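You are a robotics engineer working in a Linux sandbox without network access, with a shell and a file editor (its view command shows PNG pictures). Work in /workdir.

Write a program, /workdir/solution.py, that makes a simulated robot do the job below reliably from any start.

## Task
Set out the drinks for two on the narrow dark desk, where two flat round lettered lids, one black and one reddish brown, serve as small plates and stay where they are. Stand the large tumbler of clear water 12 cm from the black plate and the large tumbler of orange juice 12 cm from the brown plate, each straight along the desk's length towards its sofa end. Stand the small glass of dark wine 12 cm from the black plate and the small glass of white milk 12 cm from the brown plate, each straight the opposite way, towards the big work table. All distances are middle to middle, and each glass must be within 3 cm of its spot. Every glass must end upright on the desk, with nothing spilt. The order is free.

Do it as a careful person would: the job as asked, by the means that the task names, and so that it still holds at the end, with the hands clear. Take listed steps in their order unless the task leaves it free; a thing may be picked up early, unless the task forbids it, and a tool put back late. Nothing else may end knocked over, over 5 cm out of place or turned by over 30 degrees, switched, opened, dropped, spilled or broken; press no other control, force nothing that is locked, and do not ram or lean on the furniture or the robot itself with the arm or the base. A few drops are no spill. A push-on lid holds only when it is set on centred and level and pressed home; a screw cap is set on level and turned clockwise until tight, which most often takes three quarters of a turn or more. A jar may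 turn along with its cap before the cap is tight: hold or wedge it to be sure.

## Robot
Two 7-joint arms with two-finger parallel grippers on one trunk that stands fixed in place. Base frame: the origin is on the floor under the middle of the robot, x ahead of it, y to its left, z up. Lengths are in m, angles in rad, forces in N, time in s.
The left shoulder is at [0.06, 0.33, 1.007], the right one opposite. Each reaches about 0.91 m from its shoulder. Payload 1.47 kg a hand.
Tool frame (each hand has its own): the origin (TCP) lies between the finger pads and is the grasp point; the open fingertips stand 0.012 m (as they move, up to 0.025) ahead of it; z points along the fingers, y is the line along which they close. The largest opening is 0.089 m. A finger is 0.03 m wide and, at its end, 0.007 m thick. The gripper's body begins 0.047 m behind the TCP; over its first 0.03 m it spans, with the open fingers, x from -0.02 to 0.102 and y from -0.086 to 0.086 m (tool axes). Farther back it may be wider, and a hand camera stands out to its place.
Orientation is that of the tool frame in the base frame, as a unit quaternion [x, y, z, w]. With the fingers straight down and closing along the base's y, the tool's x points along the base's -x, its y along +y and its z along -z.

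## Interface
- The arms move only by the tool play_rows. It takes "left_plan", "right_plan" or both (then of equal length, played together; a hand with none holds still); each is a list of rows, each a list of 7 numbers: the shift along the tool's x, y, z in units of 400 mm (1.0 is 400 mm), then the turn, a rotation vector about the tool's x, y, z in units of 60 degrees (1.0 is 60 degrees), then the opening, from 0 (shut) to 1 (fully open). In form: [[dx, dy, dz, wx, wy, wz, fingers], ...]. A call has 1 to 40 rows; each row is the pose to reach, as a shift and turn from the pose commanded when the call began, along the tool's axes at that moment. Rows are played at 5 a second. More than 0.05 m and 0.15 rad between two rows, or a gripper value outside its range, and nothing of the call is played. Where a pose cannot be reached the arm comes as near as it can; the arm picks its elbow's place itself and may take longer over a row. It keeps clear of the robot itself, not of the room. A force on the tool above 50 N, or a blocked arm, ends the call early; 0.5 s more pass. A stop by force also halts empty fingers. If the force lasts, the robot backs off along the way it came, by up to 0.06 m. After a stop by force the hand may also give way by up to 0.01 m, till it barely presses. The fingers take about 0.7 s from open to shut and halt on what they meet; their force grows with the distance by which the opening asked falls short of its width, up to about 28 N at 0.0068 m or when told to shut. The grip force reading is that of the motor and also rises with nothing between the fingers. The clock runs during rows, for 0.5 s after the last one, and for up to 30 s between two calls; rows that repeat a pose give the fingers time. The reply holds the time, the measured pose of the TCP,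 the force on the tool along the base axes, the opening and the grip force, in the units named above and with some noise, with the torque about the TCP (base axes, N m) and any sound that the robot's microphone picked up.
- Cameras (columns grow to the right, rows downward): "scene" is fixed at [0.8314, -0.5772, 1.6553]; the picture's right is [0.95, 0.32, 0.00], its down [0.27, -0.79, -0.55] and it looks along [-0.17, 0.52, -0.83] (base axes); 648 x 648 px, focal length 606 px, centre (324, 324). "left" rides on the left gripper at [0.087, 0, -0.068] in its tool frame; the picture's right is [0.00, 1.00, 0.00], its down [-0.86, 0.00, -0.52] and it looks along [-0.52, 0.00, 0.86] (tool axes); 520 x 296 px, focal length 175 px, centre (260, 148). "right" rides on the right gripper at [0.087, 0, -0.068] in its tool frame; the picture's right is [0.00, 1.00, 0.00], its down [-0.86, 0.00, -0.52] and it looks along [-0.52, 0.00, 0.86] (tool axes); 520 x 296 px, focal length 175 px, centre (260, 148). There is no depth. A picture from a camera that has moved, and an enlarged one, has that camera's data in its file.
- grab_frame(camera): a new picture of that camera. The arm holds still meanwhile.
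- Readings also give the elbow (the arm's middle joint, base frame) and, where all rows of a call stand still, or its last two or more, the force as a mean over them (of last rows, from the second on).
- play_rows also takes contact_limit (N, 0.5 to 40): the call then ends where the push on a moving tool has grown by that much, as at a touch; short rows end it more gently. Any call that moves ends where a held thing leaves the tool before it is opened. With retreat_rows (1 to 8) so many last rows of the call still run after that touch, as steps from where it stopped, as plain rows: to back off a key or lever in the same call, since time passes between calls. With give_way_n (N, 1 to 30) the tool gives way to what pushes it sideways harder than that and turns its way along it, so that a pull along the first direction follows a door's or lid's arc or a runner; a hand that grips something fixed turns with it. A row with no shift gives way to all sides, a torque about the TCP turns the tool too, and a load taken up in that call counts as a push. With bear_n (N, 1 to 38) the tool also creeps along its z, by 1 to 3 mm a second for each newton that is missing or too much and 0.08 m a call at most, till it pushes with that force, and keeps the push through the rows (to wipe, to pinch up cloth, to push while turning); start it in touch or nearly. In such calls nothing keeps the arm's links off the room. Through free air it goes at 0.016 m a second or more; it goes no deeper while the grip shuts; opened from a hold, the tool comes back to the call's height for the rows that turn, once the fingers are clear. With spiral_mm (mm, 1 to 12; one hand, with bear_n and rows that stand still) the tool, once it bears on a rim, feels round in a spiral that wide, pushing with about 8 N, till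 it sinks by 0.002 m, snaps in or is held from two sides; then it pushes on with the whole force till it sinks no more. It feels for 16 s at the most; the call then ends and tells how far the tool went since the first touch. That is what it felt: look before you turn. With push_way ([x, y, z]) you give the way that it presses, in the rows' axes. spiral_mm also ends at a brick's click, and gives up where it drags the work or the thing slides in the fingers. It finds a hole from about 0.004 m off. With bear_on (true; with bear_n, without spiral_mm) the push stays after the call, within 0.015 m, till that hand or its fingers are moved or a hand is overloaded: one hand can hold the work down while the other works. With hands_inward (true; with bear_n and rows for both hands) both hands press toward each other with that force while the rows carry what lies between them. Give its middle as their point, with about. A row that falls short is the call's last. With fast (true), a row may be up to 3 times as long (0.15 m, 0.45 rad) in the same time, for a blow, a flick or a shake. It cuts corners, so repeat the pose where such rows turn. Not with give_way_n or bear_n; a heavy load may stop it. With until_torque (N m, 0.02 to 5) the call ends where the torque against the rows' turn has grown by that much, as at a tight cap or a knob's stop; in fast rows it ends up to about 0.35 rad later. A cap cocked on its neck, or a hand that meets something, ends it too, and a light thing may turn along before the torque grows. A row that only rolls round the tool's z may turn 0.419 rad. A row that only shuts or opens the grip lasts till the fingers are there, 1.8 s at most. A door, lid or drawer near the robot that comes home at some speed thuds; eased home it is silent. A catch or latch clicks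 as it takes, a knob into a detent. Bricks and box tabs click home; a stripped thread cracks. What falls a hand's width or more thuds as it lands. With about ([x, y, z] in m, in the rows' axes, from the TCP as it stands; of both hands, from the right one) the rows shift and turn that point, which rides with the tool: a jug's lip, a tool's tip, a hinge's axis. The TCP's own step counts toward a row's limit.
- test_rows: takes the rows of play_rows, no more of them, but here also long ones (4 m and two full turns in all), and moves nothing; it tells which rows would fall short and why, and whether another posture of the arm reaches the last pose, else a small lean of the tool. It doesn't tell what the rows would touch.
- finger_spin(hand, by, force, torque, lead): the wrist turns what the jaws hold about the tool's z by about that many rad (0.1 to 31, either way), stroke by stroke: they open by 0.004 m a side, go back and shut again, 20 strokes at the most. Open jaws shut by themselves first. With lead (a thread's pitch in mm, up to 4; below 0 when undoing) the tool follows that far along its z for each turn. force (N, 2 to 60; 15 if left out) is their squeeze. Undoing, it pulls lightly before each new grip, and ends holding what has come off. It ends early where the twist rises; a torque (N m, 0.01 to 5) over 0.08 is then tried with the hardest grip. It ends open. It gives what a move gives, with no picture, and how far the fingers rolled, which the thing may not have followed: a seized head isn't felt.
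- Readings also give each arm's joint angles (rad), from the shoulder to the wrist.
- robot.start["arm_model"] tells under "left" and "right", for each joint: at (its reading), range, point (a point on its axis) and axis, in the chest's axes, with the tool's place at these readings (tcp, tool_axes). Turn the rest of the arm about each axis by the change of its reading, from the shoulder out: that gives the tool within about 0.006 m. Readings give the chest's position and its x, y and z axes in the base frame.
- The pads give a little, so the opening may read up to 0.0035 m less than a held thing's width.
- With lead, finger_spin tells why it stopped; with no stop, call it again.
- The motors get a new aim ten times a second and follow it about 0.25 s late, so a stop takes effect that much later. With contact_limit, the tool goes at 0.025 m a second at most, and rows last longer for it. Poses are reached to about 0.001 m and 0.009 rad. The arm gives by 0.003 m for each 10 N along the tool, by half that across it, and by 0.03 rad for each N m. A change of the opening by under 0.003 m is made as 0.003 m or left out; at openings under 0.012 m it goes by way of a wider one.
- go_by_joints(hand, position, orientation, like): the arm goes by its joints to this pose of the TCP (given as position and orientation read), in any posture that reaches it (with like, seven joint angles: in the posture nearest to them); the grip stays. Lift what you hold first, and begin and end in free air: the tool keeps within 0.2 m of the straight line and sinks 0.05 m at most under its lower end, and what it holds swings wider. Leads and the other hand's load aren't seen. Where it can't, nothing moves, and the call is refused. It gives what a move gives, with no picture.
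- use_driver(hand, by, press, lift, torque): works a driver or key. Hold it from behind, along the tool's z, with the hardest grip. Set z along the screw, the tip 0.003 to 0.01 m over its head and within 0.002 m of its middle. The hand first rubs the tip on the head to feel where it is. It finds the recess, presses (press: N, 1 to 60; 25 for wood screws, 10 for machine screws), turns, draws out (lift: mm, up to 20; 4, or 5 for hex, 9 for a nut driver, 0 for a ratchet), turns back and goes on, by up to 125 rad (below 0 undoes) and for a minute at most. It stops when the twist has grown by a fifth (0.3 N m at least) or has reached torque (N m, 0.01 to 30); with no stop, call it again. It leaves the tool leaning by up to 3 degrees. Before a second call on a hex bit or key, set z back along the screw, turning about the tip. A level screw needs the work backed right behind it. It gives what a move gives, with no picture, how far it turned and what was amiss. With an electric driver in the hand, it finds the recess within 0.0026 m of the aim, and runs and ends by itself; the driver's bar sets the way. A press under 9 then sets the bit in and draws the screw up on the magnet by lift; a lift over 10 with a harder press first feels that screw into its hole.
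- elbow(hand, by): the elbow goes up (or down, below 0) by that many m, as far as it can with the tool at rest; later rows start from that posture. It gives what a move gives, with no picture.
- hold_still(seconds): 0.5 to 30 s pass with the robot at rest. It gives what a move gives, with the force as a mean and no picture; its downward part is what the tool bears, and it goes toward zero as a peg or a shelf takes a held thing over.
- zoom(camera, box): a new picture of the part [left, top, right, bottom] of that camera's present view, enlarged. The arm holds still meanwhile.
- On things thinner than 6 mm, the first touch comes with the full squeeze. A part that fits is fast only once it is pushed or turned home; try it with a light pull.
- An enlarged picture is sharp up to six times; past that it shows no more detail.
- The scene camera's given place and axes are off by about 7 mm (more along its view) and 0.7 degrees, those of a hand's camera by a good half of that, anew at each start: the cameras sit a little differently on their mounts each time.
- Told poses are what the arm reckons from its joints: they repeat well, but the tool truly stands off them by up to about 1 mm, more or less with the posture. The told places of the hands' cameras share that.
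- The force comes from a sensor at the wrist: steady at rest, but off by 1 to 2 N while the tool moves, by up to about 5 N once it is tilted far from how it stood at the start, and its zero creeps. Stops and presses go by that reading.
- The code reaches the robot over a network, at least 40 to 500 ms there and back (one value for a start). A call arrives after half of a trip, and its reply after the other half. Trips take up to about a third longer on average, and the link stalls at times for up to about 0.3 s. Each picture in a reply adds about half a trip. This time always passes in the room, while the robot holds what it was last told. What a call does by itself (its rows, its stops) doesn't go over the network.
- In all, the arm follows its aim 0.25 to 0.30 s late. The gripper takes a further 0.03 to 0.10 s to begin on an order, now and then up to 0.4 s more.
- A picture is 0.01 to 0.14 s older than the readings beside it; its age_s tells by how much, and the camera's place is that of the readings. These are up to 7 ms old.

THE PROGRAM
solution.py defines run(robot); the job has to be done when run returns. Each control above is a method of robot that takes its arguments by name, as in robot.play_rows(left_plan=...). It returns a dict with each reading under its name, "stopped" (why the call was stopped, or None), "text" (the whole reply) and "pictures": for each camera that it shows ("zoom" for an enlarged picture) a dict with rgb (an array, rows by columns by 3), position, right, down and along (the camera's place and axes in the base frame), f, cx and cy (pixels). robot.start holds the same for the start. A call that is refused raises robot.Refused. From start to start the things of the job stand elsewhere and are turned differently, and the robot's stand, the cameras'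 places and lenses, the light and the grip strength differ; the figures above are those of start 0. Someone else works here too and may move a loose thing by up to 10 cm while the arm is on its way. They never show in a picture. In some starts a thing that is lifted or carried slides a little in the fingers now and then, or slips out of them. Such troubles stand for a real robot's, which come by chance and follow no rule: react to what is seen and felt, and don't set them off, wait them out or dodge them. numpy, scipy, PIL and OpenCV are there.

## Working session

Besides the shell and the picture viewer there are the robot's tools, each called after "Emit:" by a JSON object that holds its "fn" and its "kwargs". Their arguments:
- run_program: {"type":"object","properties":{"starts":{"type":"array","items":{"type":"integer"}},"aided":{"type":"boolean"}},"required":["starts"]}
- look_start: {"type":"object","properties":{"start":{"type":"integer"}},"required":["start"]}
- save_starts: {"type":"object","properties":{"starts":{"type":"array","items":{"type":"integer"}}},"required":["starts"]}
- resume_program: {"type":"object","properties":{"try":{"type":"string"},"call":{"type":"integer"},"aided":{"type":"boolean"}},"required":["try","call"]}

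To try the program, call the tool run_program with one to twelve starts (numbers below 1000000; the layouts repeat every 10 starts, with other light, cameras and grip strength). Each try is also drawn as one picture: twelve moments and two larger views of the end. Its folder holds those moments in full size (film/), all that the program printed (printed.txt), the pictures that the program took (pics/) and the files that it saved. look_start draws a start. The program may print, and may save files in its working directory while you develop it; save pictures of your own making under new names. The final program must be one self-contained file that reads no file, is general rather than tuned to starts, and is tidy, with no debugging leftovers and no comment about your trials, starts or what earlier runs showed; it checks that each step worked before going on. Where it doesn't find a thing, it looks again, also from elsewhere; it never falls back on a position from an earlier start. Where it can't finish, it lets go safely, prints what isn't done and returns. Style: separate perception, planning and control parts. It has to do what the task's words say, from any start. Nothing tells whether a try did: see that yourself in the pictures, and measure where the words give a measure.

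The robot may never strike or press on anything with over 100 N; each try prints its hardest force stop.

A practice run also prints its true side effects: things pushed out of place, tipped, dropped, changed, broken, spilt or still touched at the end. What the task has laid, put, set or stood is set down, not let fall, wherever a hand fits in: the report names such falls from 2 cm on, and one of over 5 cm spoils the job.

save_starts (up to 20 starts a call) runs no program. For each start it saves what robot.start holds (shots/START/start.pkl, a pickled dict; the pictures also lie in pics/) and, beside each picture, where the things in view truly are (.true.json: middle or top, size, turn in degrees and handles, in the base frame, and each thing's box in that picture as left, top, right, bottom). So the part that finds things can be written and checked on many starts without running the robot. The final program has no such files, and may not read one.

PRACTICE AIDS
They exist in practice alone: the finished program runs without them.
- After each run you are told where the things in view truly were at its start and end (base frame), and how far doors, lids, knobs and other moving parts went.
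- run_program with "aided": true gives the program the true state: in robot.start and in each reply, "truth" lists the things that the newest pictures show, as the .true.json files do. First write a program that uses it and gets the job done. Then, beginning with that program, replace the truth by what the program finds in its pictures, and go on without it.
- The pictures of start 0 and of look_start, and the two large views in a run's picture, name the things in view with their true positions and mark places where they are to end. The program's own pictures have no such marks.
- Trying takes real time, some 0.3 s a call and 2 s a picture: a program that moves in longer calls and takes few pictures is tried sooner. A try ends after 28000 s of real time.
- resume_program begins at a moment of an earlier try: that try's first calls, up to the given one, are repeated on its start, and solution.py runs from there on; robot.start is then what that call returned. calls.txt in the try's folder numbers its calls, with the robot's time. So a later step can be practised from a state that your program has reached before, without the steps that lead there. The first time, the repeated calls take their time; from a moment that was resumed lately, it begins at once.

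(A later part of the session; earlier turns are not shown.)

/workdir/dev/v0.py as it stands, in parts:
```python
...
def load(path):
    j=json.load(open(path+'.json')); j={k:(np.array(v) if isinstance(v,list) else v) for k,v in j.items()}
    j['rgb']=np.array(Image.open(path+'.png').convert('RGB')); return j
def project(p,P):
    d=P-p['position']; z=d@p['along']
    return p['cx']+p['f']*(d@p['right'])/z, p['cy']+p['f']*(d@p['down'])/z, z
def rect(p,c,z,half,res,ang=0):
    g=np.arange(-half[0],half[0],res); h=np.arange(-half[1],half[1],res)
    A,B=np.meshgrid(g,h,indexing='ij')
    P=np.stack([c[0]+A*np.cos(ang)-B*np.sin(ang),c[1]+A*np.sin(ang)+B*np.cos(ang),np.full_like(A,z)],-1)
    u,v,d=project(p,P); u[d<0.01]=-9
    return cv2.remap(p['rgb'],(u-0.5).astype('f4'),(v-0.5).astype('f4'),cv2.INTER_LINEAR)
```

View /workdir/dev/a.png

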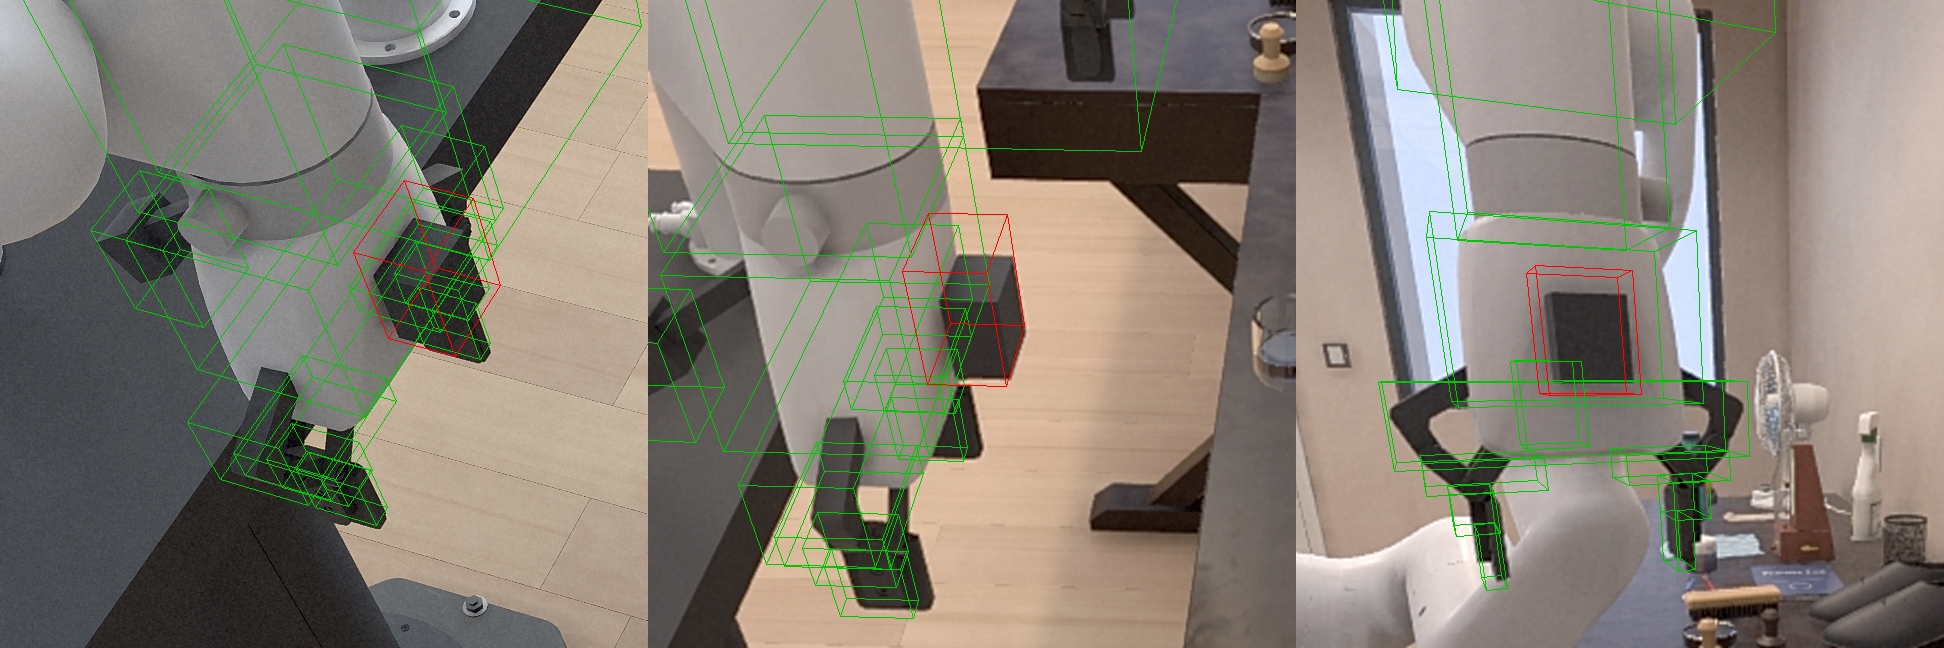

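```bash
cd /workdir && ls -la . dev && cat dev/v0.py dev/e1.py dev/e3.py dev/collect.py dev/kin.py
```

```text
.:
total 32
drwxr-xr-x  7 agent agent 4096 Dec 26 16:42 .
drwxr-xr-x 22 root  root  4096 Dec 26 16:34 ..
drwxr-xr-x  2 agent agent 4096 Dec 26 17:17 dev
drwxr-xr-x  2 agent agent 4096 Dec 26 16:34 pics
drwxr-xr-x 16 agent agent 4096 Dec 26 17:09 runs
drwxr-xr-x 62 agent agent 4096 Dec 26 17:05 shots
-rw-r--r--  1 agent agent 3352 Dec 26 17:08 solution.py
drwxr-xr-x  3 agent agent 4096 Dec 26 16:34 start0

dev:
total 10028
drwxr-xr-x 2 agent agent    4096 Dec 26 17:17 .
drwxr-xr-x 7 agent agent    4096 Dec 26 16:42 ..
-rw-r--r-- 1 agent agent 1513474 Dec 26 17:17 a.png
-rw-r--r-- 1 agent agent 2313650 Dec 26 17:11 b.png
-rw-r--r-- 1 agent agent    1553 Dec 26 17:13 cal.pkl
-rw-r--r-- 1 agent agent    3352 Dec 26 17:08 collect.py
-rw-r--r-- 1 agent agent    1460 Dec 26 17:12 e1.py
-rw-r--r-- 1 agent agent    2926 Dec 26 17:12 e2.py
-rw-r--r-- 1 agent agent    2891 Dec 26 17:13 e3.py
-rw-r--r-- 1 agent agent    1661 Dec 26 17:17 e4.py
-rw-r--r-- 1 agent agent    1054 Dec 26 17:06 kin.py
-rw-r--r-- 1 agent agent    1807 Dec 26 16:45 lib0.py
-rw-r--r-- 1 agent agent 3060922 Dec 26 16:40 m_a.png
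-rw-r--r-- 1 agent agent 3292443 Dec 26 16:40 m_b.png
-rw-r--r-- 1 agent agent   34405 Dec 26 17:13 obs.pkl
-rw-r--r-- 1 agent agent     765 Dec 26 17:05 v0.py
import numpy as np, cv2, json, pickle
from PIL import Image
def load(path):
    j=json.load(open(path+'.json')); j={k:(np.array(v) if isinstance(v,list) else v) for k,v in j.items()}
    j['rgb']=np.array(Image.open(path+'.png').convert('RGB')); return j
def project(p,P):
    d=P-p['position']; z=d@p['along']
    return p['cx']+p['f']*(d@p['right'])/z, p['cy']+p['f']*(d@p['down'])/z, z
def rect(p,c,z,half,res,ang=0):
    g=np.arange(-half[0],half[0],res); h=np.arange(-half[1],half[1],res)
    A,B=np.meshgrid(g,h,indexing='ij')
    P=np.stack([c[0]+A*np.cos(ang)-B*np.sin(ang),c[1]+A*np.sin(ang)+B*np.cos(ang),np.full_like(A,z)],-1)
    u,v,d=project(p,P); u[d<0.01]=-9
    return cv2.remap(p['rgb'],(u-0.5).astype('f4'),(v-0.5).astype('f4'),cv2.INTER_LINEAR)
import sys; sys.path.insert(0,'dev')
from v0 import *
L=[pickle.load(open(f'runs/007_start{i}/log.pkl','rb')) for i in range(10)]
def ring_score(im,res,r0,r1,k=2.0,sig=1.0):
    g=np.log(cv2.cvtColor(im,cv2.COLOR_RGB2GRAY).astype('f4')+15)
    g=cv2.GaussianBlur(g,(0,0),sig)
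    ga,gb=np.gradient(g); m2=ga*ga+gb*gb; e=k*k*np.median(m2[m2>0])
    c=(ga*ga-gb*gb)/(m2+e); s=2*ga*gb/(m2+e)
    n=int(r1/res)+2; A,B=np.mgrid[-n:n+1,-n:n+1]*res; r=np.hypot(A,B)
    w=np.clip((r-r0)/res+.5,0,1)*np.clip((r1-r)/res+.5,0,1); w/=w.sum(); ph=2*np.arctan2(B,A)
    return cv2.filter2D(c,-1,(w*np.cos(ph)).astype('f4'))+cv2.filter2D(s,-1,(w*np.sin(ph)).astype('f4'))
tiles=[];prof={}
for i,l in enumerate(L):
  for e in l:
    if e['tag']!='prez': continue
    o=e['target']; big=o['name']=='tumbler'; z=o['foot_top_z'][1]; res=0.0004
    im=rect(e['pic'],o['centre'],z,(0.06,0.06),res)
    best=max(((ring_score(im,res,r-0.0018,r+0.0018),r) for r in (np.arange(0.035,0.0421,0.0005) if big else np.arange(0.024,0.032,0.0005))),key=lambda t:t[0][110:190,110:190].max())
    S=best[0][110:190,110:190]; a,b=np.unravel_index(S.argmax(),S.shape)
    print(i,e['cam'],o['name'][:4],round(best[1],4),round(S.max(),2),(np.array([a,b])-40)*0.4)
    if i in(1,2,5,6):
        t=(255*(im/255.)**0.6).astype('u1'); cv2.circle(t,(int(b+110),int(a+110)),2,(0,255,0),-1); tiles.append(t)
Image.fromarray(np.vstack([np.hstack(tiles[i:i+4]) for i in range(0,16,4)])).save('dev/a.png')
import sys; sys.path.insert(0,'dev')
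from v0 import *
from scipy.optimize import least_squares
from scipy.spatial.transform import Rotation as Rot
L=[pickle.load(open(f'runs/007_start{i}/log.pkl','rb')) for i in range(10)]
cal=pickle.load(open('dev/cal.pkl','rb')); obs=pickle.load(open('dev/obs.pkl','rb'))
def feats(p):
    g=cv2.GaussianBlur(cv2.cvtColor(p['rgb'],cv2.COLOR_RGB2GRAY).astype('f4'),(0,0),0.7)
    K=4; g=cv2.resize(g,None,fx=K,fy=K,interpolation=cv2.INTER_LINEAR); f=p['f']*K; cx=p['cx']*K; cy=p['cy']*K
    out=[]
    for s in(-1,1):
        u0,u1=sorted((int(cx+s*0.28*f),int(cx+s*0.56*f))); v0,v1=int(cy+0.12*f),int(cy+0.45*f)
        w=g[v0:v1,u0:u1]; thr=(np.median(w[:int(0.02*f)])+np.percentile(w,15))/2
        n,lab,st,_=cv2.connectedComponentsWithStats((w<thr).astype('u1')); m=lab==1+np.argmax(st[1:,4])
        top=np.argmax(m.sum(1)>0.02*f); row=np.flatnonzero(m[top+int(0.012*f)])
        cols=np.flatnonzero(m[top:top+int(0.2*f)].any(0)); inner=cols[-1]+1 if s<0 else cols[0]
        out.append([(u0+row.mean()+.5-cx)/f,(v0+top-cy)/f,(u0+inner-cx)/f])
    return np.array(out)
D=[]
for i,l in enumerate(L):
    for e in l:
        if e['tag']=='wall' and (i,e['cam']) in cal:
            P,R=e['pose']; p=e['pic']
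            D.append(dict(k=(i,e['cam']),F=feats(p),pos=R.T@(p['position']-P),ax=R.T@np.column_stack([p['right'],p['down'],p['along']])))
print(np.mean([d['pos'] for d in D],0),np.mean([d['ax'] for d in D],0).round(4))
def pred(d,x,M):
    ax=Rot.from_rotvec(x[3:]).as_matrix()@d['ax']; o=[]
    for s in(-1,1):
        a=(M[:3]*[1,s,1]-d['pos']-x[:3])@ax; b=(M[3:]*[1,s,1]-d['pos']-x[:3])@ax
        o.append([a[0]/a[2],a[1]/a[2],b[0]/b[2]])
    return np.array(o)
M0=np.array([0.015,0.049,0.012,-0.013,0.0445,0.010])
M=least_squares(lambda M:np.r_[np.ravel([pred(d,cal[d['k']],M)-d['F'] for d in D])/0.005,(M-M0)/[.002,.002,.002,.0005,.0002,.002]],M0,x_scale=.001,loss='soft_l1').x
print('M',M.round(5))
def corr(o,x):
    pos=o['pos']+o['R']@x[:3]; d=o['R']@Rot.from_rotvec(x[3:]).as_matrix()@o['R'].T@(np.array([*o['c'],o['z']])-o['pos'])
    t=(o['z']-pos[2])/d[2]; return (pos+t*d)[:2], o['r']*t
E=[];E0=[];E2=[]
for d in D:
    r=least_squares(lambda x:np.r_[(pred(d,x,M)-d['F']).ravel()/0.001,x/[.003,.003,.003,.003,.003,.003]],np.zeros(6),x_scale=.001); x=r.x
    es=[]
    for o in obs:
        if (o['i'],o['cam'])==d['k']:
            y=o['R'][:2,1]; h=np.array([-y[1],y[0]]); c,rr=corr(o,x); e=c-o['true']; e0=o['c']-o['true']
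            if o['tag']=='prez': E.append([e@h,e@y,rr-[0.0378,0.0299][o['kind']]]); E0.append([e0@h,e0@y]); es.append(np.round([e@h*1e3,e@y*1e3],1).tolist())
            else: E2.append([e@h,e@y])
    print(d['k'],(x[:3]*1e3).round(1),(cal[d['k']][:3]*1e3).round(1),'res',np.abs(r.fun[:6]).max().round(2),es)
for e in(E0,E,E2): print(np.mean(e,0).round(4),np.std(e,0).round(4),np.abs(e).max(0).round(4))
import numpy as np, time, pickle
from scipy.spatial.transform import Rotation as Rot

def tool_R(tilt, head):
    s,c=np.sin(tilt),np.cos(tilt)
    z=np.array([s*np.cos(head),s*np.sin(head),-c]); x=np.array([c*np.cos(head),c*np.sin(head),s])
    return np.column_stack([x,np.cross(z,x),z])
LOG=[]
class Arm:
    def __init__(s,robot,side):
        s.r=robot; s.side=side; s.last=robot.start; s.open=1.0
        s.sh=np.array([0.06,0.33 if side=='left' else -0.33])
    def meas(s):
        return np.array(s.last[s.side+'_position']),Rot.from_quat(s.last[s.side+'_orientation']).as_matrix()
    def head(s,p): return np.arctan2(p[1]-s.sh[1],p[0]-s.sh[0])
    def show(s,tag,p,R):
        l=s.last; k=s.side; mp,mR=s.meas()
        print(tag,k,'t',l['clock'],np.round(p,3),'err %.4f %.3f'%(np.linalg.norm(mp-p),Rot.from_matrix(R.T@mR).magnitude()),l[k+'_joint angles'],l['stopped'])
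    def go(s,p,R,step=0.045,turn=0.14,**kw):
        p=np.array(p,float); p0,R0=s.meas()
        d=R0.T@(p-p0); rv=Rot.from_matrix(R0.T@R).as_rotvec()
        n=int(max(1,np.ceil(np.linalg.norm(d)/step),np.ceil(np.linalg.norm(rv)/turn)))
        rows=[list(d*k/n/0.4)+list(rv*k/n/(np.pi/3))+[s.open] for k in range(1,n+1)]
        s.last=s.r.play_rows(**{s.side+'_plan':rows},**kw); s.show('go',p,R)
    def joints(s,p,R):
        h=s.head(p)*(-1 if s.side=='left' else 1)
        s.last=s.r.go_by_joints(hand=s.side,position=list(map(float,p)),orientation=list(Rot.from_matrix(R).as_quat()),like=[h,-0.2,0,2.2,0,0.0,0]); s.show('joints',p,R)
    def pic(s,tag,box=None,cam=None,**kw):
        cam=cam or s.side
        r=s.r.grab_frame(camera=cam) if box is None else s.r.zoom(camera=cam,box=box)
        LOG.append(dict(tag=tag,cam=cam,pic=r['pictures'][cam if box is None else 'zoom'],truth=r.get('truth'),pose=s.meas(),width=s.last[s.side+'_width'],box=box,**kw))

def run(robot):
    T=robot.start['truth']; top=[o for o in T if 'top' in o][0]
    c=np.array(top['top'][:2]); yaw=np.radians(top['yaw']-180); n=np.array([np.cos(yaw),np.sin(yaw)]); l=np.array([-n[1],n[0]]); yaw=np.arctan2(n[1],n[0])
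    arms=[Arm(robot,'right'),Arm(robot,'left')]
    home={}
    for a in arms:
        p=a.sh+0.47*n
        a.joints([*p,1.25],tool_R(np.radians(110),yaw))
        a.pic('wall',[130,148,390,296])
        p=a.sh+0.40*n; home[a]=([*p,1.12],tool_R(np.radians(35),yaw))
        a.go(*home[a])
    arms[0].pic('scene',cam='scene')
    glasses=[o for o in T if o['name'] in('tumbler','crystal candle holder')]
    for a in arms:
        near=lambda p: min(arms,key=lambda b:np.linalg.norm(b.sh-p)) is a
        for v in (-0.33,-0.11,0.11,0.33):
            p=c-0.08*n+v*l
            if not near(p): continue
            a.go([*p,0.96],tool_R(np.radians(40),a.head(p)))
            a.pic('survey')
        for o in glasses:
            g=np.array(o['centre'][:2])
            if not near(g): continue
            r=np.linalg.norm(g-a.sh); tilt=np.radians(25 if r<0.6 else 35 if r<0.75 else 45)
            R=tool_R(tilt,a.head(g)); p=np.array([*g,0.812 if o['name']=='tumbler' else 0.776])
            pre=p-0.07*R[:,2]; pre[2]=max(pre[2],0.875)
            a.go([*pre[:2],0.96],R); a.go(pre,R)
            a.pic('pre',target=o); a.pic('prez',[130,74,390,222],target=o)
            a.go([*pre[:2],0.96],R)
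        a.go(*home[a])
    pickle.dump(LOG,open('log.pkl','wb'))
import numpy as np, pickle
from scipy.spatial.transform import Rotation as Rot
from scipy.optimize import least_squares
def fk(m,q):
    R=np.eye(3); t=np.zeros(3); pts=[]
    for a,p,d in zip(m['axis'],m['point'],np.array(q)-m['at']):
        a=np.array(a); p=np.array(p); pts.append(R@p+t)
        Q=Rot.from_rotvec(a/np.linalg.norm(a)*d).as_matrix()
        t=t+R@(p-Q@p); R=R@Q
    return R@m['tcp']+t+[0,0,1.007], R@np.array(m['tool_axes']).T, np.array(pts)+[0,0,1.007]
if __name__=='__main__':
    for i in (0,2,7):
        s=pickle.load(open(f'shots/{i}/start.pkl','rb'))
        for side in('left','right'):
            m=s['arm_model'][side]
            for q in ([0,0,0,1.57,0,1.57,0],[0.3,0,0,1.57,0,0.8,0],[0,-0.1,0,2.3,0,0.3,0]):
                p,R,pts=fk(m,q); print(i,side,q,p.round(3),R[:,0].round(2),R[:,2].round(2),pts[3].round(3),pts[4].round(3))
    for i in range(0,60,3):
        s=pickle.load(open(f'shots/{i}/start.pkl','rb')); print(i,s['left_joint angles'],s['right_joint angles'],s['left_orientation'],s['right_orientation'])
```

View /workdir/start0/pics/000_scene.png

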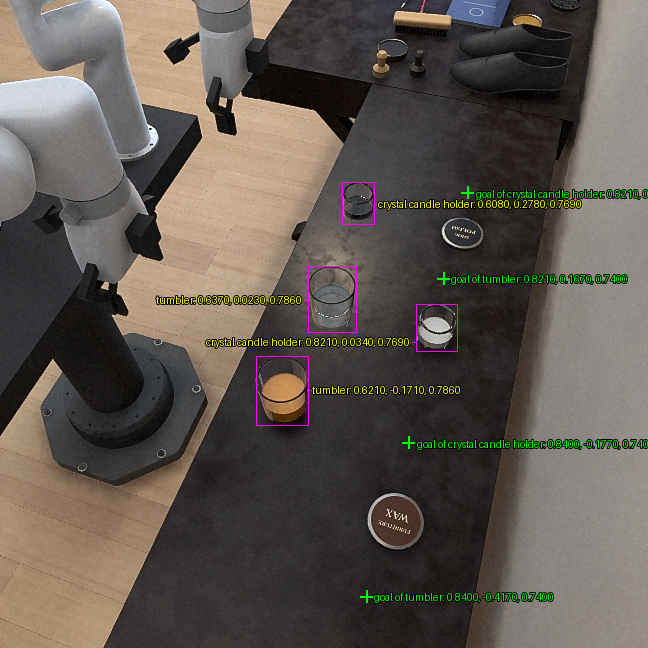

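```bash
cd /workdir && cat > dev/d1.py <<'EOF'
import sys; sys.path.insert(0,'dev')
from v0 import *
tiles=[]
for i in range(10):
    s=pickle.load(open(f'shots/{i+10}/start.pkl','rb'))
    p={k:(np.array(v) if isinstance(v,list) else v) for k,v in s['pictures']['scene'].items()}
    print(i,p['position'],p['along'],p['f'], list(s['pictures'].keys()))
    im=rect(p,(0.6,0.1),0.74,(0.7,1.0),0.005)
    tiles.append(im[::-1,::-1])
Image.fromarray(np.vstack([np.hstack(tiles[i:i+4] if i<8 else tiles[8:]+tiles[:2]) for i in (0,4,8)])).save('dev/a.png')
print(open('shots/12/pics/000_scene.true.json').read()[:2500])
EOF
python dev/d1.py; ls shots/12/pics
```

```text
0 [0.7104 0.6886 1.5717] [-0.0581 -0.6488 -0.7587] 584.6 ['scene', 'right', 'left']
1 [ 0.7949 -1.0326  2.2695] [-0.0767  0.5875 -0.8056] 890.2 ['scene', 'right', 'left']
2 [0.0027 1.1763 1.4048] [ 0.4369 -0.6545 -0.6171] 645.0 ['scene', 'right', 'left']
3 [0.6032 0.6262 1.6533] [ 0.0814 -0.5982 -0.7972] 658.5 ['scene', 'right', 'left']
4 [0.8826 0.6981 1.5371] [-0.2415 -0.6083 -0.7561] 594.1 ['scene', 'right', 'left']
5 [0.5945 0.6594 1.6706] [ 0.1383 -0.548  -0.8249] 754.5 ['scene', 'right', 'left']
6 [0.8441 0.5433 1.6324] [-0.2074 -0.5223 -0.8272] 544.1 ['scene', 'right', 'left']
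7 [ 0.8324 -0.756   1.3957] [-0.2245  0.7759 -0.5895] 746.1 ['scene', 'right', 'left']
8 [ 0.3231 -0.7644  1.4019] [ 0.4035  0.669  -0.6242] 628.2 ['scene', 'right', 'left']
9 [0.7213 0.7986 1.5255] [-0.0788 -0.6772 -0.7316] 645.8 ['scene', 'right', 'left']
{"time_s": 0.0, "things": [{"name": "tumbler", "centre": [0.435, 0.68, 0.786], "size": [0.08, 0.078, 0.092], "yaw": -45.0, "tilt": 0, "foot_top_z": [0.74, 0.832], "box": [238, 345, 298, 431]}, {"name": "narrow desk top", "top": [0.516, 0.516, 0.74], "size": [0.38, 0.84], "yaw": -135.0}, {"name": "tumbler", "centre": [0.66, 0.238, 0.786], "size": [0.08, 0.078, 0.092], "yaw": -92.0, "tilt": 0, "foot_top_z": [0.74, 0.832], "box": [296, 187, 337, 246]}, {"name": "crystal candle holder", "centre": [0.305, 0.647, 0.769], "size": [0.062, 0.062, 0.058], "yaw": -163.0, "tilt": 0, "foot_top_z": [0.74, 0.798], "box": [339, 391, 387, 453]}, {"name": "crystal candle holder", "centre": [0.513, 0.425, 0.769], "size": [0.062, 0.062, 0.058], "yaw": -25.0, "tilt": 0, "foot_top_z": [0.74, 0.798], "box": [308, 269, 345, 316]}, {"name": "polish tin lid", "centre": [0.611, 0.662, 0.744], "size": [0.082, 0.082, 0.008], "yaw": -135.0, "tilt": 0, "foot_top_z": [0.74, 0.748], "box": [161, 341, 215, 379]}]}
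000_left.json
000_left.png
000_left.true.json
000_right.json
000_right.png
000_right.true.json
000_scene.json
000_scene.png
000_scene.true.json
```

View /workdir/dev/a.png

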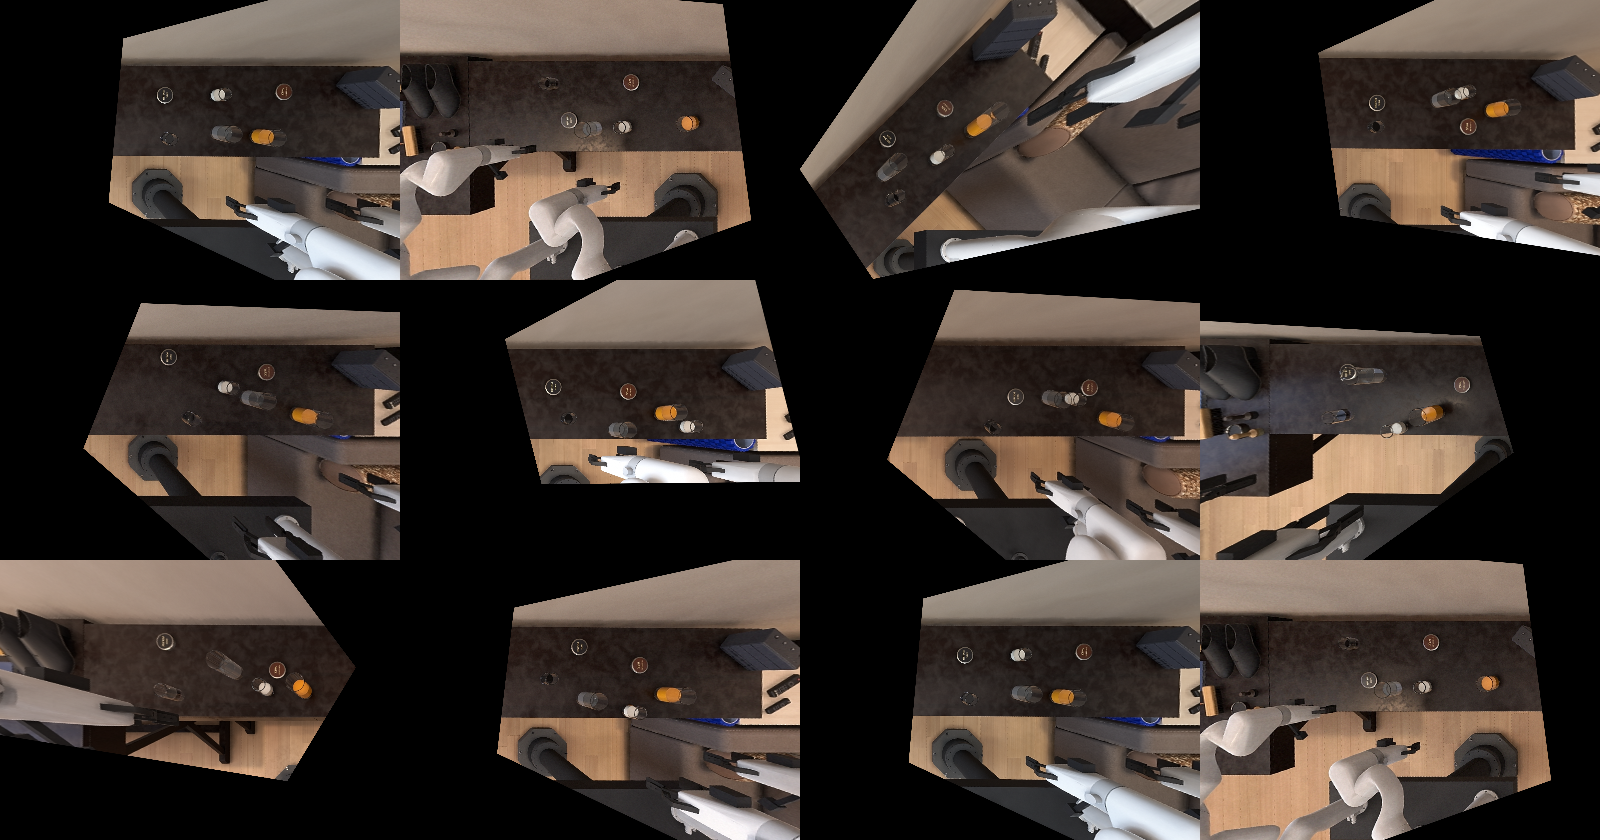

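```bash
cd /workdir && cat > dev/d2.py <<'EOF'
import sys; sys.path.insert(0,'dev')
from v0 import *
import time
def pic(d): return {k:(np.array(v) if isinstance(v,list) else v) for k,v in d.items()}
def band(pics,ang,res=0.004,L=0.6):
    a=np.arange(0.2,1.4,res); b=np.arange(-L,L,0.01)
    A,B=np.meshgrid(a,b,indexing='ij'); c,s=np.cos(ang),np.sin(ang)
    P=np.stack([A*c-B*s,A*s+B*c,np.full_like(A,0.74)],-1)
    num=np.zeros(len(a)); den=np.zeros(len(a)); lev=np.zeros(len(a))
    for p in pics:
        u,v,d=project(p,P); h,w=p['g'].shape; ok=(d>0.05)&(u>1)&(u<w-1)&(v>1)&(v<h-1)
        g=cv2.remap(p['g'],(u-0.5).astype('f4'),(v-0.5).astype('f4'),cv2.INTER_LINEAR)
        e=np.zeros_like(g); e[1:-1]=np.tanh((g[2:]-g[:-2])/0.15); k=np.zeros_like(ok); k[1:-1]=ok[2:]&ok[:-2]
        num+=(e*k).sum(1); den+=k.sum(1); lev+=(g*k).sum(1)
    return a,num/np.maximum(den,40),lev/np.maximum(den,1),den
def find(pics):
    for p in pics: p['g']=cv2.GaussianBlur(np.log(cv2.cvtColor(p['rgb'],cv2.COLOR_RGB2GRAY).astype('f4')+15),(0,0),0.8)
    best=[]
    for ang in np.radians(np.arange(-90,90,0.5)):
        a,e,lev,den=band(pics,ang); n=int(0.45/0.004)
        fr=cv2.dilate((-e).astype('f4')[:,None],np.ones((13,1)))[:,0]
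        s=e[n:]+fr[:-n]; k=s.argmax(); best.append((s[k],ang,a[k+n],e[k+n],fr[k],a[max(k-6,0)+np.argmin(e[max(k-6,0):k+7])]))
    best.sort(reverse=True); other=[b for b in best if abs(b[1]-best[0][1])>0.1][0]
    return best[0],other[0]
if __name__=='__main__':
  for i in range(60):
    s=pickle.load(open(f'shots/{i}/start.pkl','rb')); T=json.load(open(f'shots/{i}/pics/000_scene.true.json'))['things']
    top=[o for o in T if 'top' in o][0]; yaw=np.radians(top['yaw']-180); n=np.array([np.cos(yaw),np.sin(yaw)]); c=n@top['top'][:2]
    t=time.time(); b,o=find([pic(s['pictures']['scene'])])
    print(i,'score %.2f other %.2f ang err %.1f back err %.3f front err %.3f  (%.2f %.2f) t %.1f'%(b[0],o,(np.degrees(b[1]-yaw)+180)%360-180,b[2]-c-0.2325,b[5]-c+0.2175,b[3],b[4],time.time()-t),s['chest position'])
EOF
python dev/d2.py
```

```text
0 score 1.63 other 0.62 ang err 0.0 back err 0.022 front err 0.012  (0.91 0.72) t 0.6 [0.0, -0.0001, 1.007]
1 score 1.76 other 0.69 ang err 0.0 back err 0.022 front err 0.016  (0.99 0.78) t 0.6 [0.0001, 0.0002, 1.007]
2 score 1.48 other 0.61 ang err 0.5 back err 0.034 front err 0.012  (0.81 0.67) t 0.5 [0.0001, 0.0, 1.0071]
3 score 1.62 other 0.69 ang err 0.0 back err 0.008 front err 0.002  (0.95 0.67) t 0.5 [-0.0, 0.0, 1.007]
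4 score 1.64 other 0.74 ang err 0.0 back err 0.010 front err 0.004  (0.97 0.67) t 0.4 [0.0001, 0.0001, 1.0071]
5 score 1.56 other 0.64 ang err 0.0 back err 0.002 front err -0.000  (1.00 0.57) t 0.4 [-0.0001, 0.0, 1.0069]
6 score 1.25 other 0.65 ang err 0.0 back err 0.014 front err 0.012  (0.82 0.43) t 0.4 [-0.0, -0.0, 1.007]
7 score 1.69 other 0.75 ang err 0.0 back err -0.010 front err -0.012  (1.00 0.69) t 0.4 [0.0, 0.0001, 1.0068]
8 score 1.90 other 0.66 ang err 0.0 back err -0.002 front err -0.004  (0.98 0.92) t 0.4 [0.0003, 0.0001, 1.0071]
9 score 1.51 other 0.56 ang err 0.0 back err -0.002 front err -0.004  (0.91 0.60) t 0.4 [0.0001, -0.0, 1.0069]
10 score 1.76 other 0.69 ang err 0.0 back err 0.006 front err 0.004  (1.00 0.77) t 0.4 [-0.0001, -0.0, 1.0069]
11 score 1.68 other 0.63 ang err 0.5 back err 0.030 front err 0.024  (0.92 0.76) t 0.4 [0.0, -0.0001, 1.007]
12 score 1.68 other 0.63 ang err 0.0 back err 0.002 front err -0.000  (0.96 0.73) t 0.4 [-0.0001, 0.0001, 1.0067]
13 score 1.71 other 0.72 ang err 0.0 back err -0.008 front err -0.006  (0.99 0.71) t 0.4 [-0.0002, 0.0, 1.0071]
14 score 1.89 other 0.72 ang err 0.0 back err 0.014 front err 0.012  (0.99 0.90) t 0.4 [0.0, -0.0001, 1.007]
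15 score 1.43 other 0.69 ang err 0.5 back err -0.010 front err -0.008  (0.84 0.60) t 0.4 [0.0002, 0.0, 1.007]
16 score 1.93 other 0.66 ang err 0.0 back err 0.010 front err 0.004  (0.98 0.95) t 0.4 [0.0001, 0.0, 1.0069]
17 score 1.44 other 0.81 ang err -1.0 back err 0.026 front err 0.012  (0.73 0.71) t 0.4 [0.0, -0.0001, 1.0071]
18 score 1.68 other 0.64 ang err 0.0 back err 0.010 front err 0.004  (0.98 0.69) t 0.4 [-0.0001, -0.0, 1.0071]
19 score 1.63 other 0.72 ang err 0.0 back err -0.002 front err -0.000  (0.99 0.64) t 0.4 [0.0, 0.0, 1.0071]
20 score 1.35 other 0.58 ang err 0.0 back err -0.006 front err -0.004  (0.94 0.41) t 0.4 [-0.0, -0.0001, 1.0071]
21 score 1.57 other 0.70 ang err 0.0 back err 0.002 front err 0.004  (0.99 0.57) t 0.4 [-0.0, 0.0, 1.007]
22 score 1.83 other 0.61 ang err -1.0 back err 0.018 front err 0.016  (1.00 0.83) t 0.6 [0.0001, -0.0, 1.0071]
23 score 1.75 other 0.67 ang err -0.5 back err 0.004 front err 0.006  (1.00 0.75) t 0.6 [0.0001, -0.0001, 1.007]
24 score 1.80 other 0.61 ang err 0.5 back err 0.022 front err 0.012  (0.99 0.81) t 0.7 [-0.0001, -0.0, 1.0069]
25 score 1.45 other 0.92 ang err -0.5 back err 0.006 front err 0.004  (0.98 0.46) t 0.4 [-0.0001, -0.0, 1.0069]
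26 score 1.91 other 0.63 ang err -1.0 back err -0.006 front err -0.008  (0.99 0.92) t 0.4 [0.0, -0.0, 1.007]
27 score 1.61 other 0.61 ang err 0.5 back err 0.010 front err 0.004  (0.94 0.66) t 0.4 [-0.0002, -0.0001, 1.0069]
28 score 1.49 other 0.61 ang err 0.0 back err -0.006 front err -0.012  (0.81 0.69) t 0.4 [0.0001, 0.0001, 1.0071]
29 score 1.53 other 0.64 ang err -0.5 back err 0.022 front err 0.020  (0.93 0.60) t 0.4 [0.0, -0.0, 1.0069]
30 score 1.76 other 0.59 ang err -0.5 back err 0.010 front err 0.008  (0.99 0.77) t 0.4 [0.0, 0.0001, 1.0071]
31 score 1.63 other 0.63 ang err 0.5 back err 0.026 front err 0.028  (0.99 0.64) t 0.4 [-0.0002, 0.0, 1.007]
32 score 1.53 other 0.59 ang err 0.0 back err 0.022 front err 0.016  (0.96 0.57) t 0.4 [0.0, -0.0, 1.007]
33 score 1.86 other 0.66 ang err 0.5 back err 0.020 front err 0.018  (0.99 0.87) t 0.4 [0.0002, 0.0001, 1.0069]
34 score 1.84 other 0.67 ang err 0.0 back err -0.002 front err -0.004  (1.00 0.84) t 0.4 [-0.0, 0.0001, 1.0068]
35 score 1.64 other 0.77 ang err -1.0 back err -0.002 front err -0.000  (1.00 0.64) t 0.4 [0.0003, 0.0, 1.0071]
36 score 1.47 other 0.57 ang err 0.5 back err 0.014 front err 0.008  (0.82 0.66) t 0.4 [-0.0, -0.0, 1.0069]
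37 score 1.82 other 0.62 ang err 0.0 back err 0.002 front err 0.004  (1.00 0.82) t 0.6 [-0.0002, -0.0, 1.0071]
38 score 1.69 other 0.85 ang err 1.0 back err 0.002 front err 0.008  (0.90 0.79) t 0.6 [0.0, -0.0001, 1.0068]
39 score 1.68 other 0.59 ang err -0.5 back err 0.018 front err 0.016  (0.98 0.70) t 0.5 [-0.0001, 0.0, 1.007]
40 score 1.68 other 0.87 ang err -0.5 back err -0.002 front err 0.004  (1.00 0.68) t 0.4 [-0.0001, 0.0001, 1.0071]
41 score 1.67 other 0.89 ang err 0.5 back err 0.010 front err -0.000  (1.00 0.67) t 0.4 [-0.0002, -0.0, 1.0069]
42 score 1.50 other 0.64 ang err -0.5 back err 0.006 front err -0.000  (1.00 0.50) t 0.4 [0.0001, -0.0, 1.0069]
43 score 1.63 other 0.71 ang err 0.0 back err 0.008 front err 0.002  (1.00 0.63) t 0.4 [0.0001, 0.0001, 1.0069]
44 score 1.41 other 0.56 ang err -0.5 back err 0.002 front err -0.004  (0.96 0.45) t 0.4 [-0.0002, -0.0001, 1.0071]
45 score 1.76 other 0.62 ang err -0.5 back err -0.002 front err -0.004  (0.99 0.76) t 0.4 [-0.0001, -0.0002, 1.0068]
46 score 1.93 other 0.64 ang err 0.0 back err 0.018 front err 0.016  (0.99 0.94) t 0.4 [-0.0, 0.0001, 1.0072]
47 score 1.43 other 0.61 ang err 0.5 back err -0.022 front err -0.028  (0.84 0.60) t 0.4 [0.0002, 0.0, 1.007]
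48 score 1.51 other 0.68 ang err -1.5 back err 0.038 front err 0.016  (0.80 0.71) t 0.4 [0.0001, 0.0001, 1.0072]
49 score 1.30 other 0.82 ang err -1.0 back err -0.006 front err -0.016  (1.00 0.30) t 0.4 [0.0002, 0.0001, 1.0072]
50 score 1.85 other 0.59 ang err 0.0 back err 0.014 front err 0.012  (0.99 0.86) t 0.4 [-0.0, -0.0001, 1.0069]
51 score 1.55 other 0.56 ang err -0.5 back err 0.014 front err 0.016  (0.95 0.60) t 0.4 [0.0001, -0.0001, 1.007]
52 score 1.79 other 0.59 ang err -0.5 back err -0.002 front err -0.000  (0.96 0.83) t 0.5 [-0.0002, -0.0001, 1.0071]
53 score 1.60 other 0.71 ang err -0.5 back err -0.000 front err -0.002  (1.00 0.60) t 0.4 [0.0002, 0.0002, 1.0069]
54 score 1.86 other 0.57 ang err 0.5 back err 0.002 front err -0.004  (0.99 0.87) t 0.5 [0.0001, 0.0, 1.007]
55 score 1.72 other 0.63 ang err -0.5 back err 0.002 front err -0.004  (0.93 0.79) t 0.4 [-0.0, -0.0, 1.007]
56 score 1.60 other 0.96 ang err -0.5 back err 0.006 front err -0.004  (0.82 0.78) t 0.4 [0.0001, -0.0001, 1.007]
57 score 1.70 other 0.69 ang err -0.5 back err 0.022 front err 0.016  (1.00 0.70) t 0.4 [0.0, 0.0, 1.0071]
58 score 1.69 other 0.70 ang err -0.5 back err -0.010 front err -0.008  (1.00 0.69) t 0.4 [-0.0001, 0.0001, 1.0072]
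59 score 1.91 other 0.69 ang err 0.5 back err -0.018 front err -0.016  (1.00 0.91) t 0.4 [-0.0001, -0.0, 1.007]
```

```bash
cd /workdir && cat > dev/d3.py <<'EOF'
import sys; sys.path.insert(0,'dev')
from v0 import *
from d2 import find,pic
L=[pickle.load(open(f'runs/007_start{i}/log.pkl','rb')) for i in range(10)]
for i,l in enumerate(L):
    T=json.load(open(f'shots/{i}/pics/000_scene.true.json'))['things']
    top=[o for o in T if 'top' in o][0]; yaw=np.radians(top['yaw']-180); n=np.array([np.cos(yaw),np.sin(yaw)]); c=n@top['top'][:2]
    P=[pic(e['pic']) for e in l if e['tag']=='survey']
    b,o=find(P)
    print(i,len(P),'score %.2f other %.2f ang err %.1f back err %.3f front err %.3f  (%.2f %.2f)'%(b[0],o,(np.degrees(b[1]-yaw)+180)%360-180,b[2]-c-0.2325,b[5]-c+0.2175,b[3],b[4]))
im=[np.hstack([e['pic']['rgb'] for e in L[i] if e['tag']=='survey'][1:4]) for i in (1,2,6,7)]
Image.fromarray(np.vstack(im)).save('dev/a.png')
EOF
python dev/d3.py
```

```text
0 4 score 1.74 other 0.53 ang err 0.0 back err 0.006 front err 0.004  (1.00 0.74)
1 4 score 1.64 other 0.58 ang err 0.0 back err 0.006 front err 0.004  (0.96 0.68)
2 4 score 1.64 other 0.80 ang err 0.0 back err 0.010 front err 0.008  (0.94 0.70)
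3 4 score 1.43 other 0.65 ang err -0.5 back err 0.008 front err 0.014  (0.94 0.49)
4 4 score 1.41 other 0.65 ang err 0.0 back err 0.010 front err 0.008  (0.84 0.57)
5 4 score 1.33 other 0.57 ang err 0.0 back err 0.006 front err 0.004  (0.99 0.34)
6 4 score 1.68 other 0.61 ang err 0.0 back err 0.006 front err 0.008  (0.97 0.71)
7 4 score 1.63 other 0.54 ang err 0.5 back err 0.010 front err 0.004  (0.97 0.66)
8 4 score 1.52 other 0.61 ang err 0.0 back err 0.018 front err 0.004  (0.98 0.54)
9 4 score 1.50 other 0.55 ang err 0.0 back err 0.006 front err 0.004  (0.91 0.59)
```

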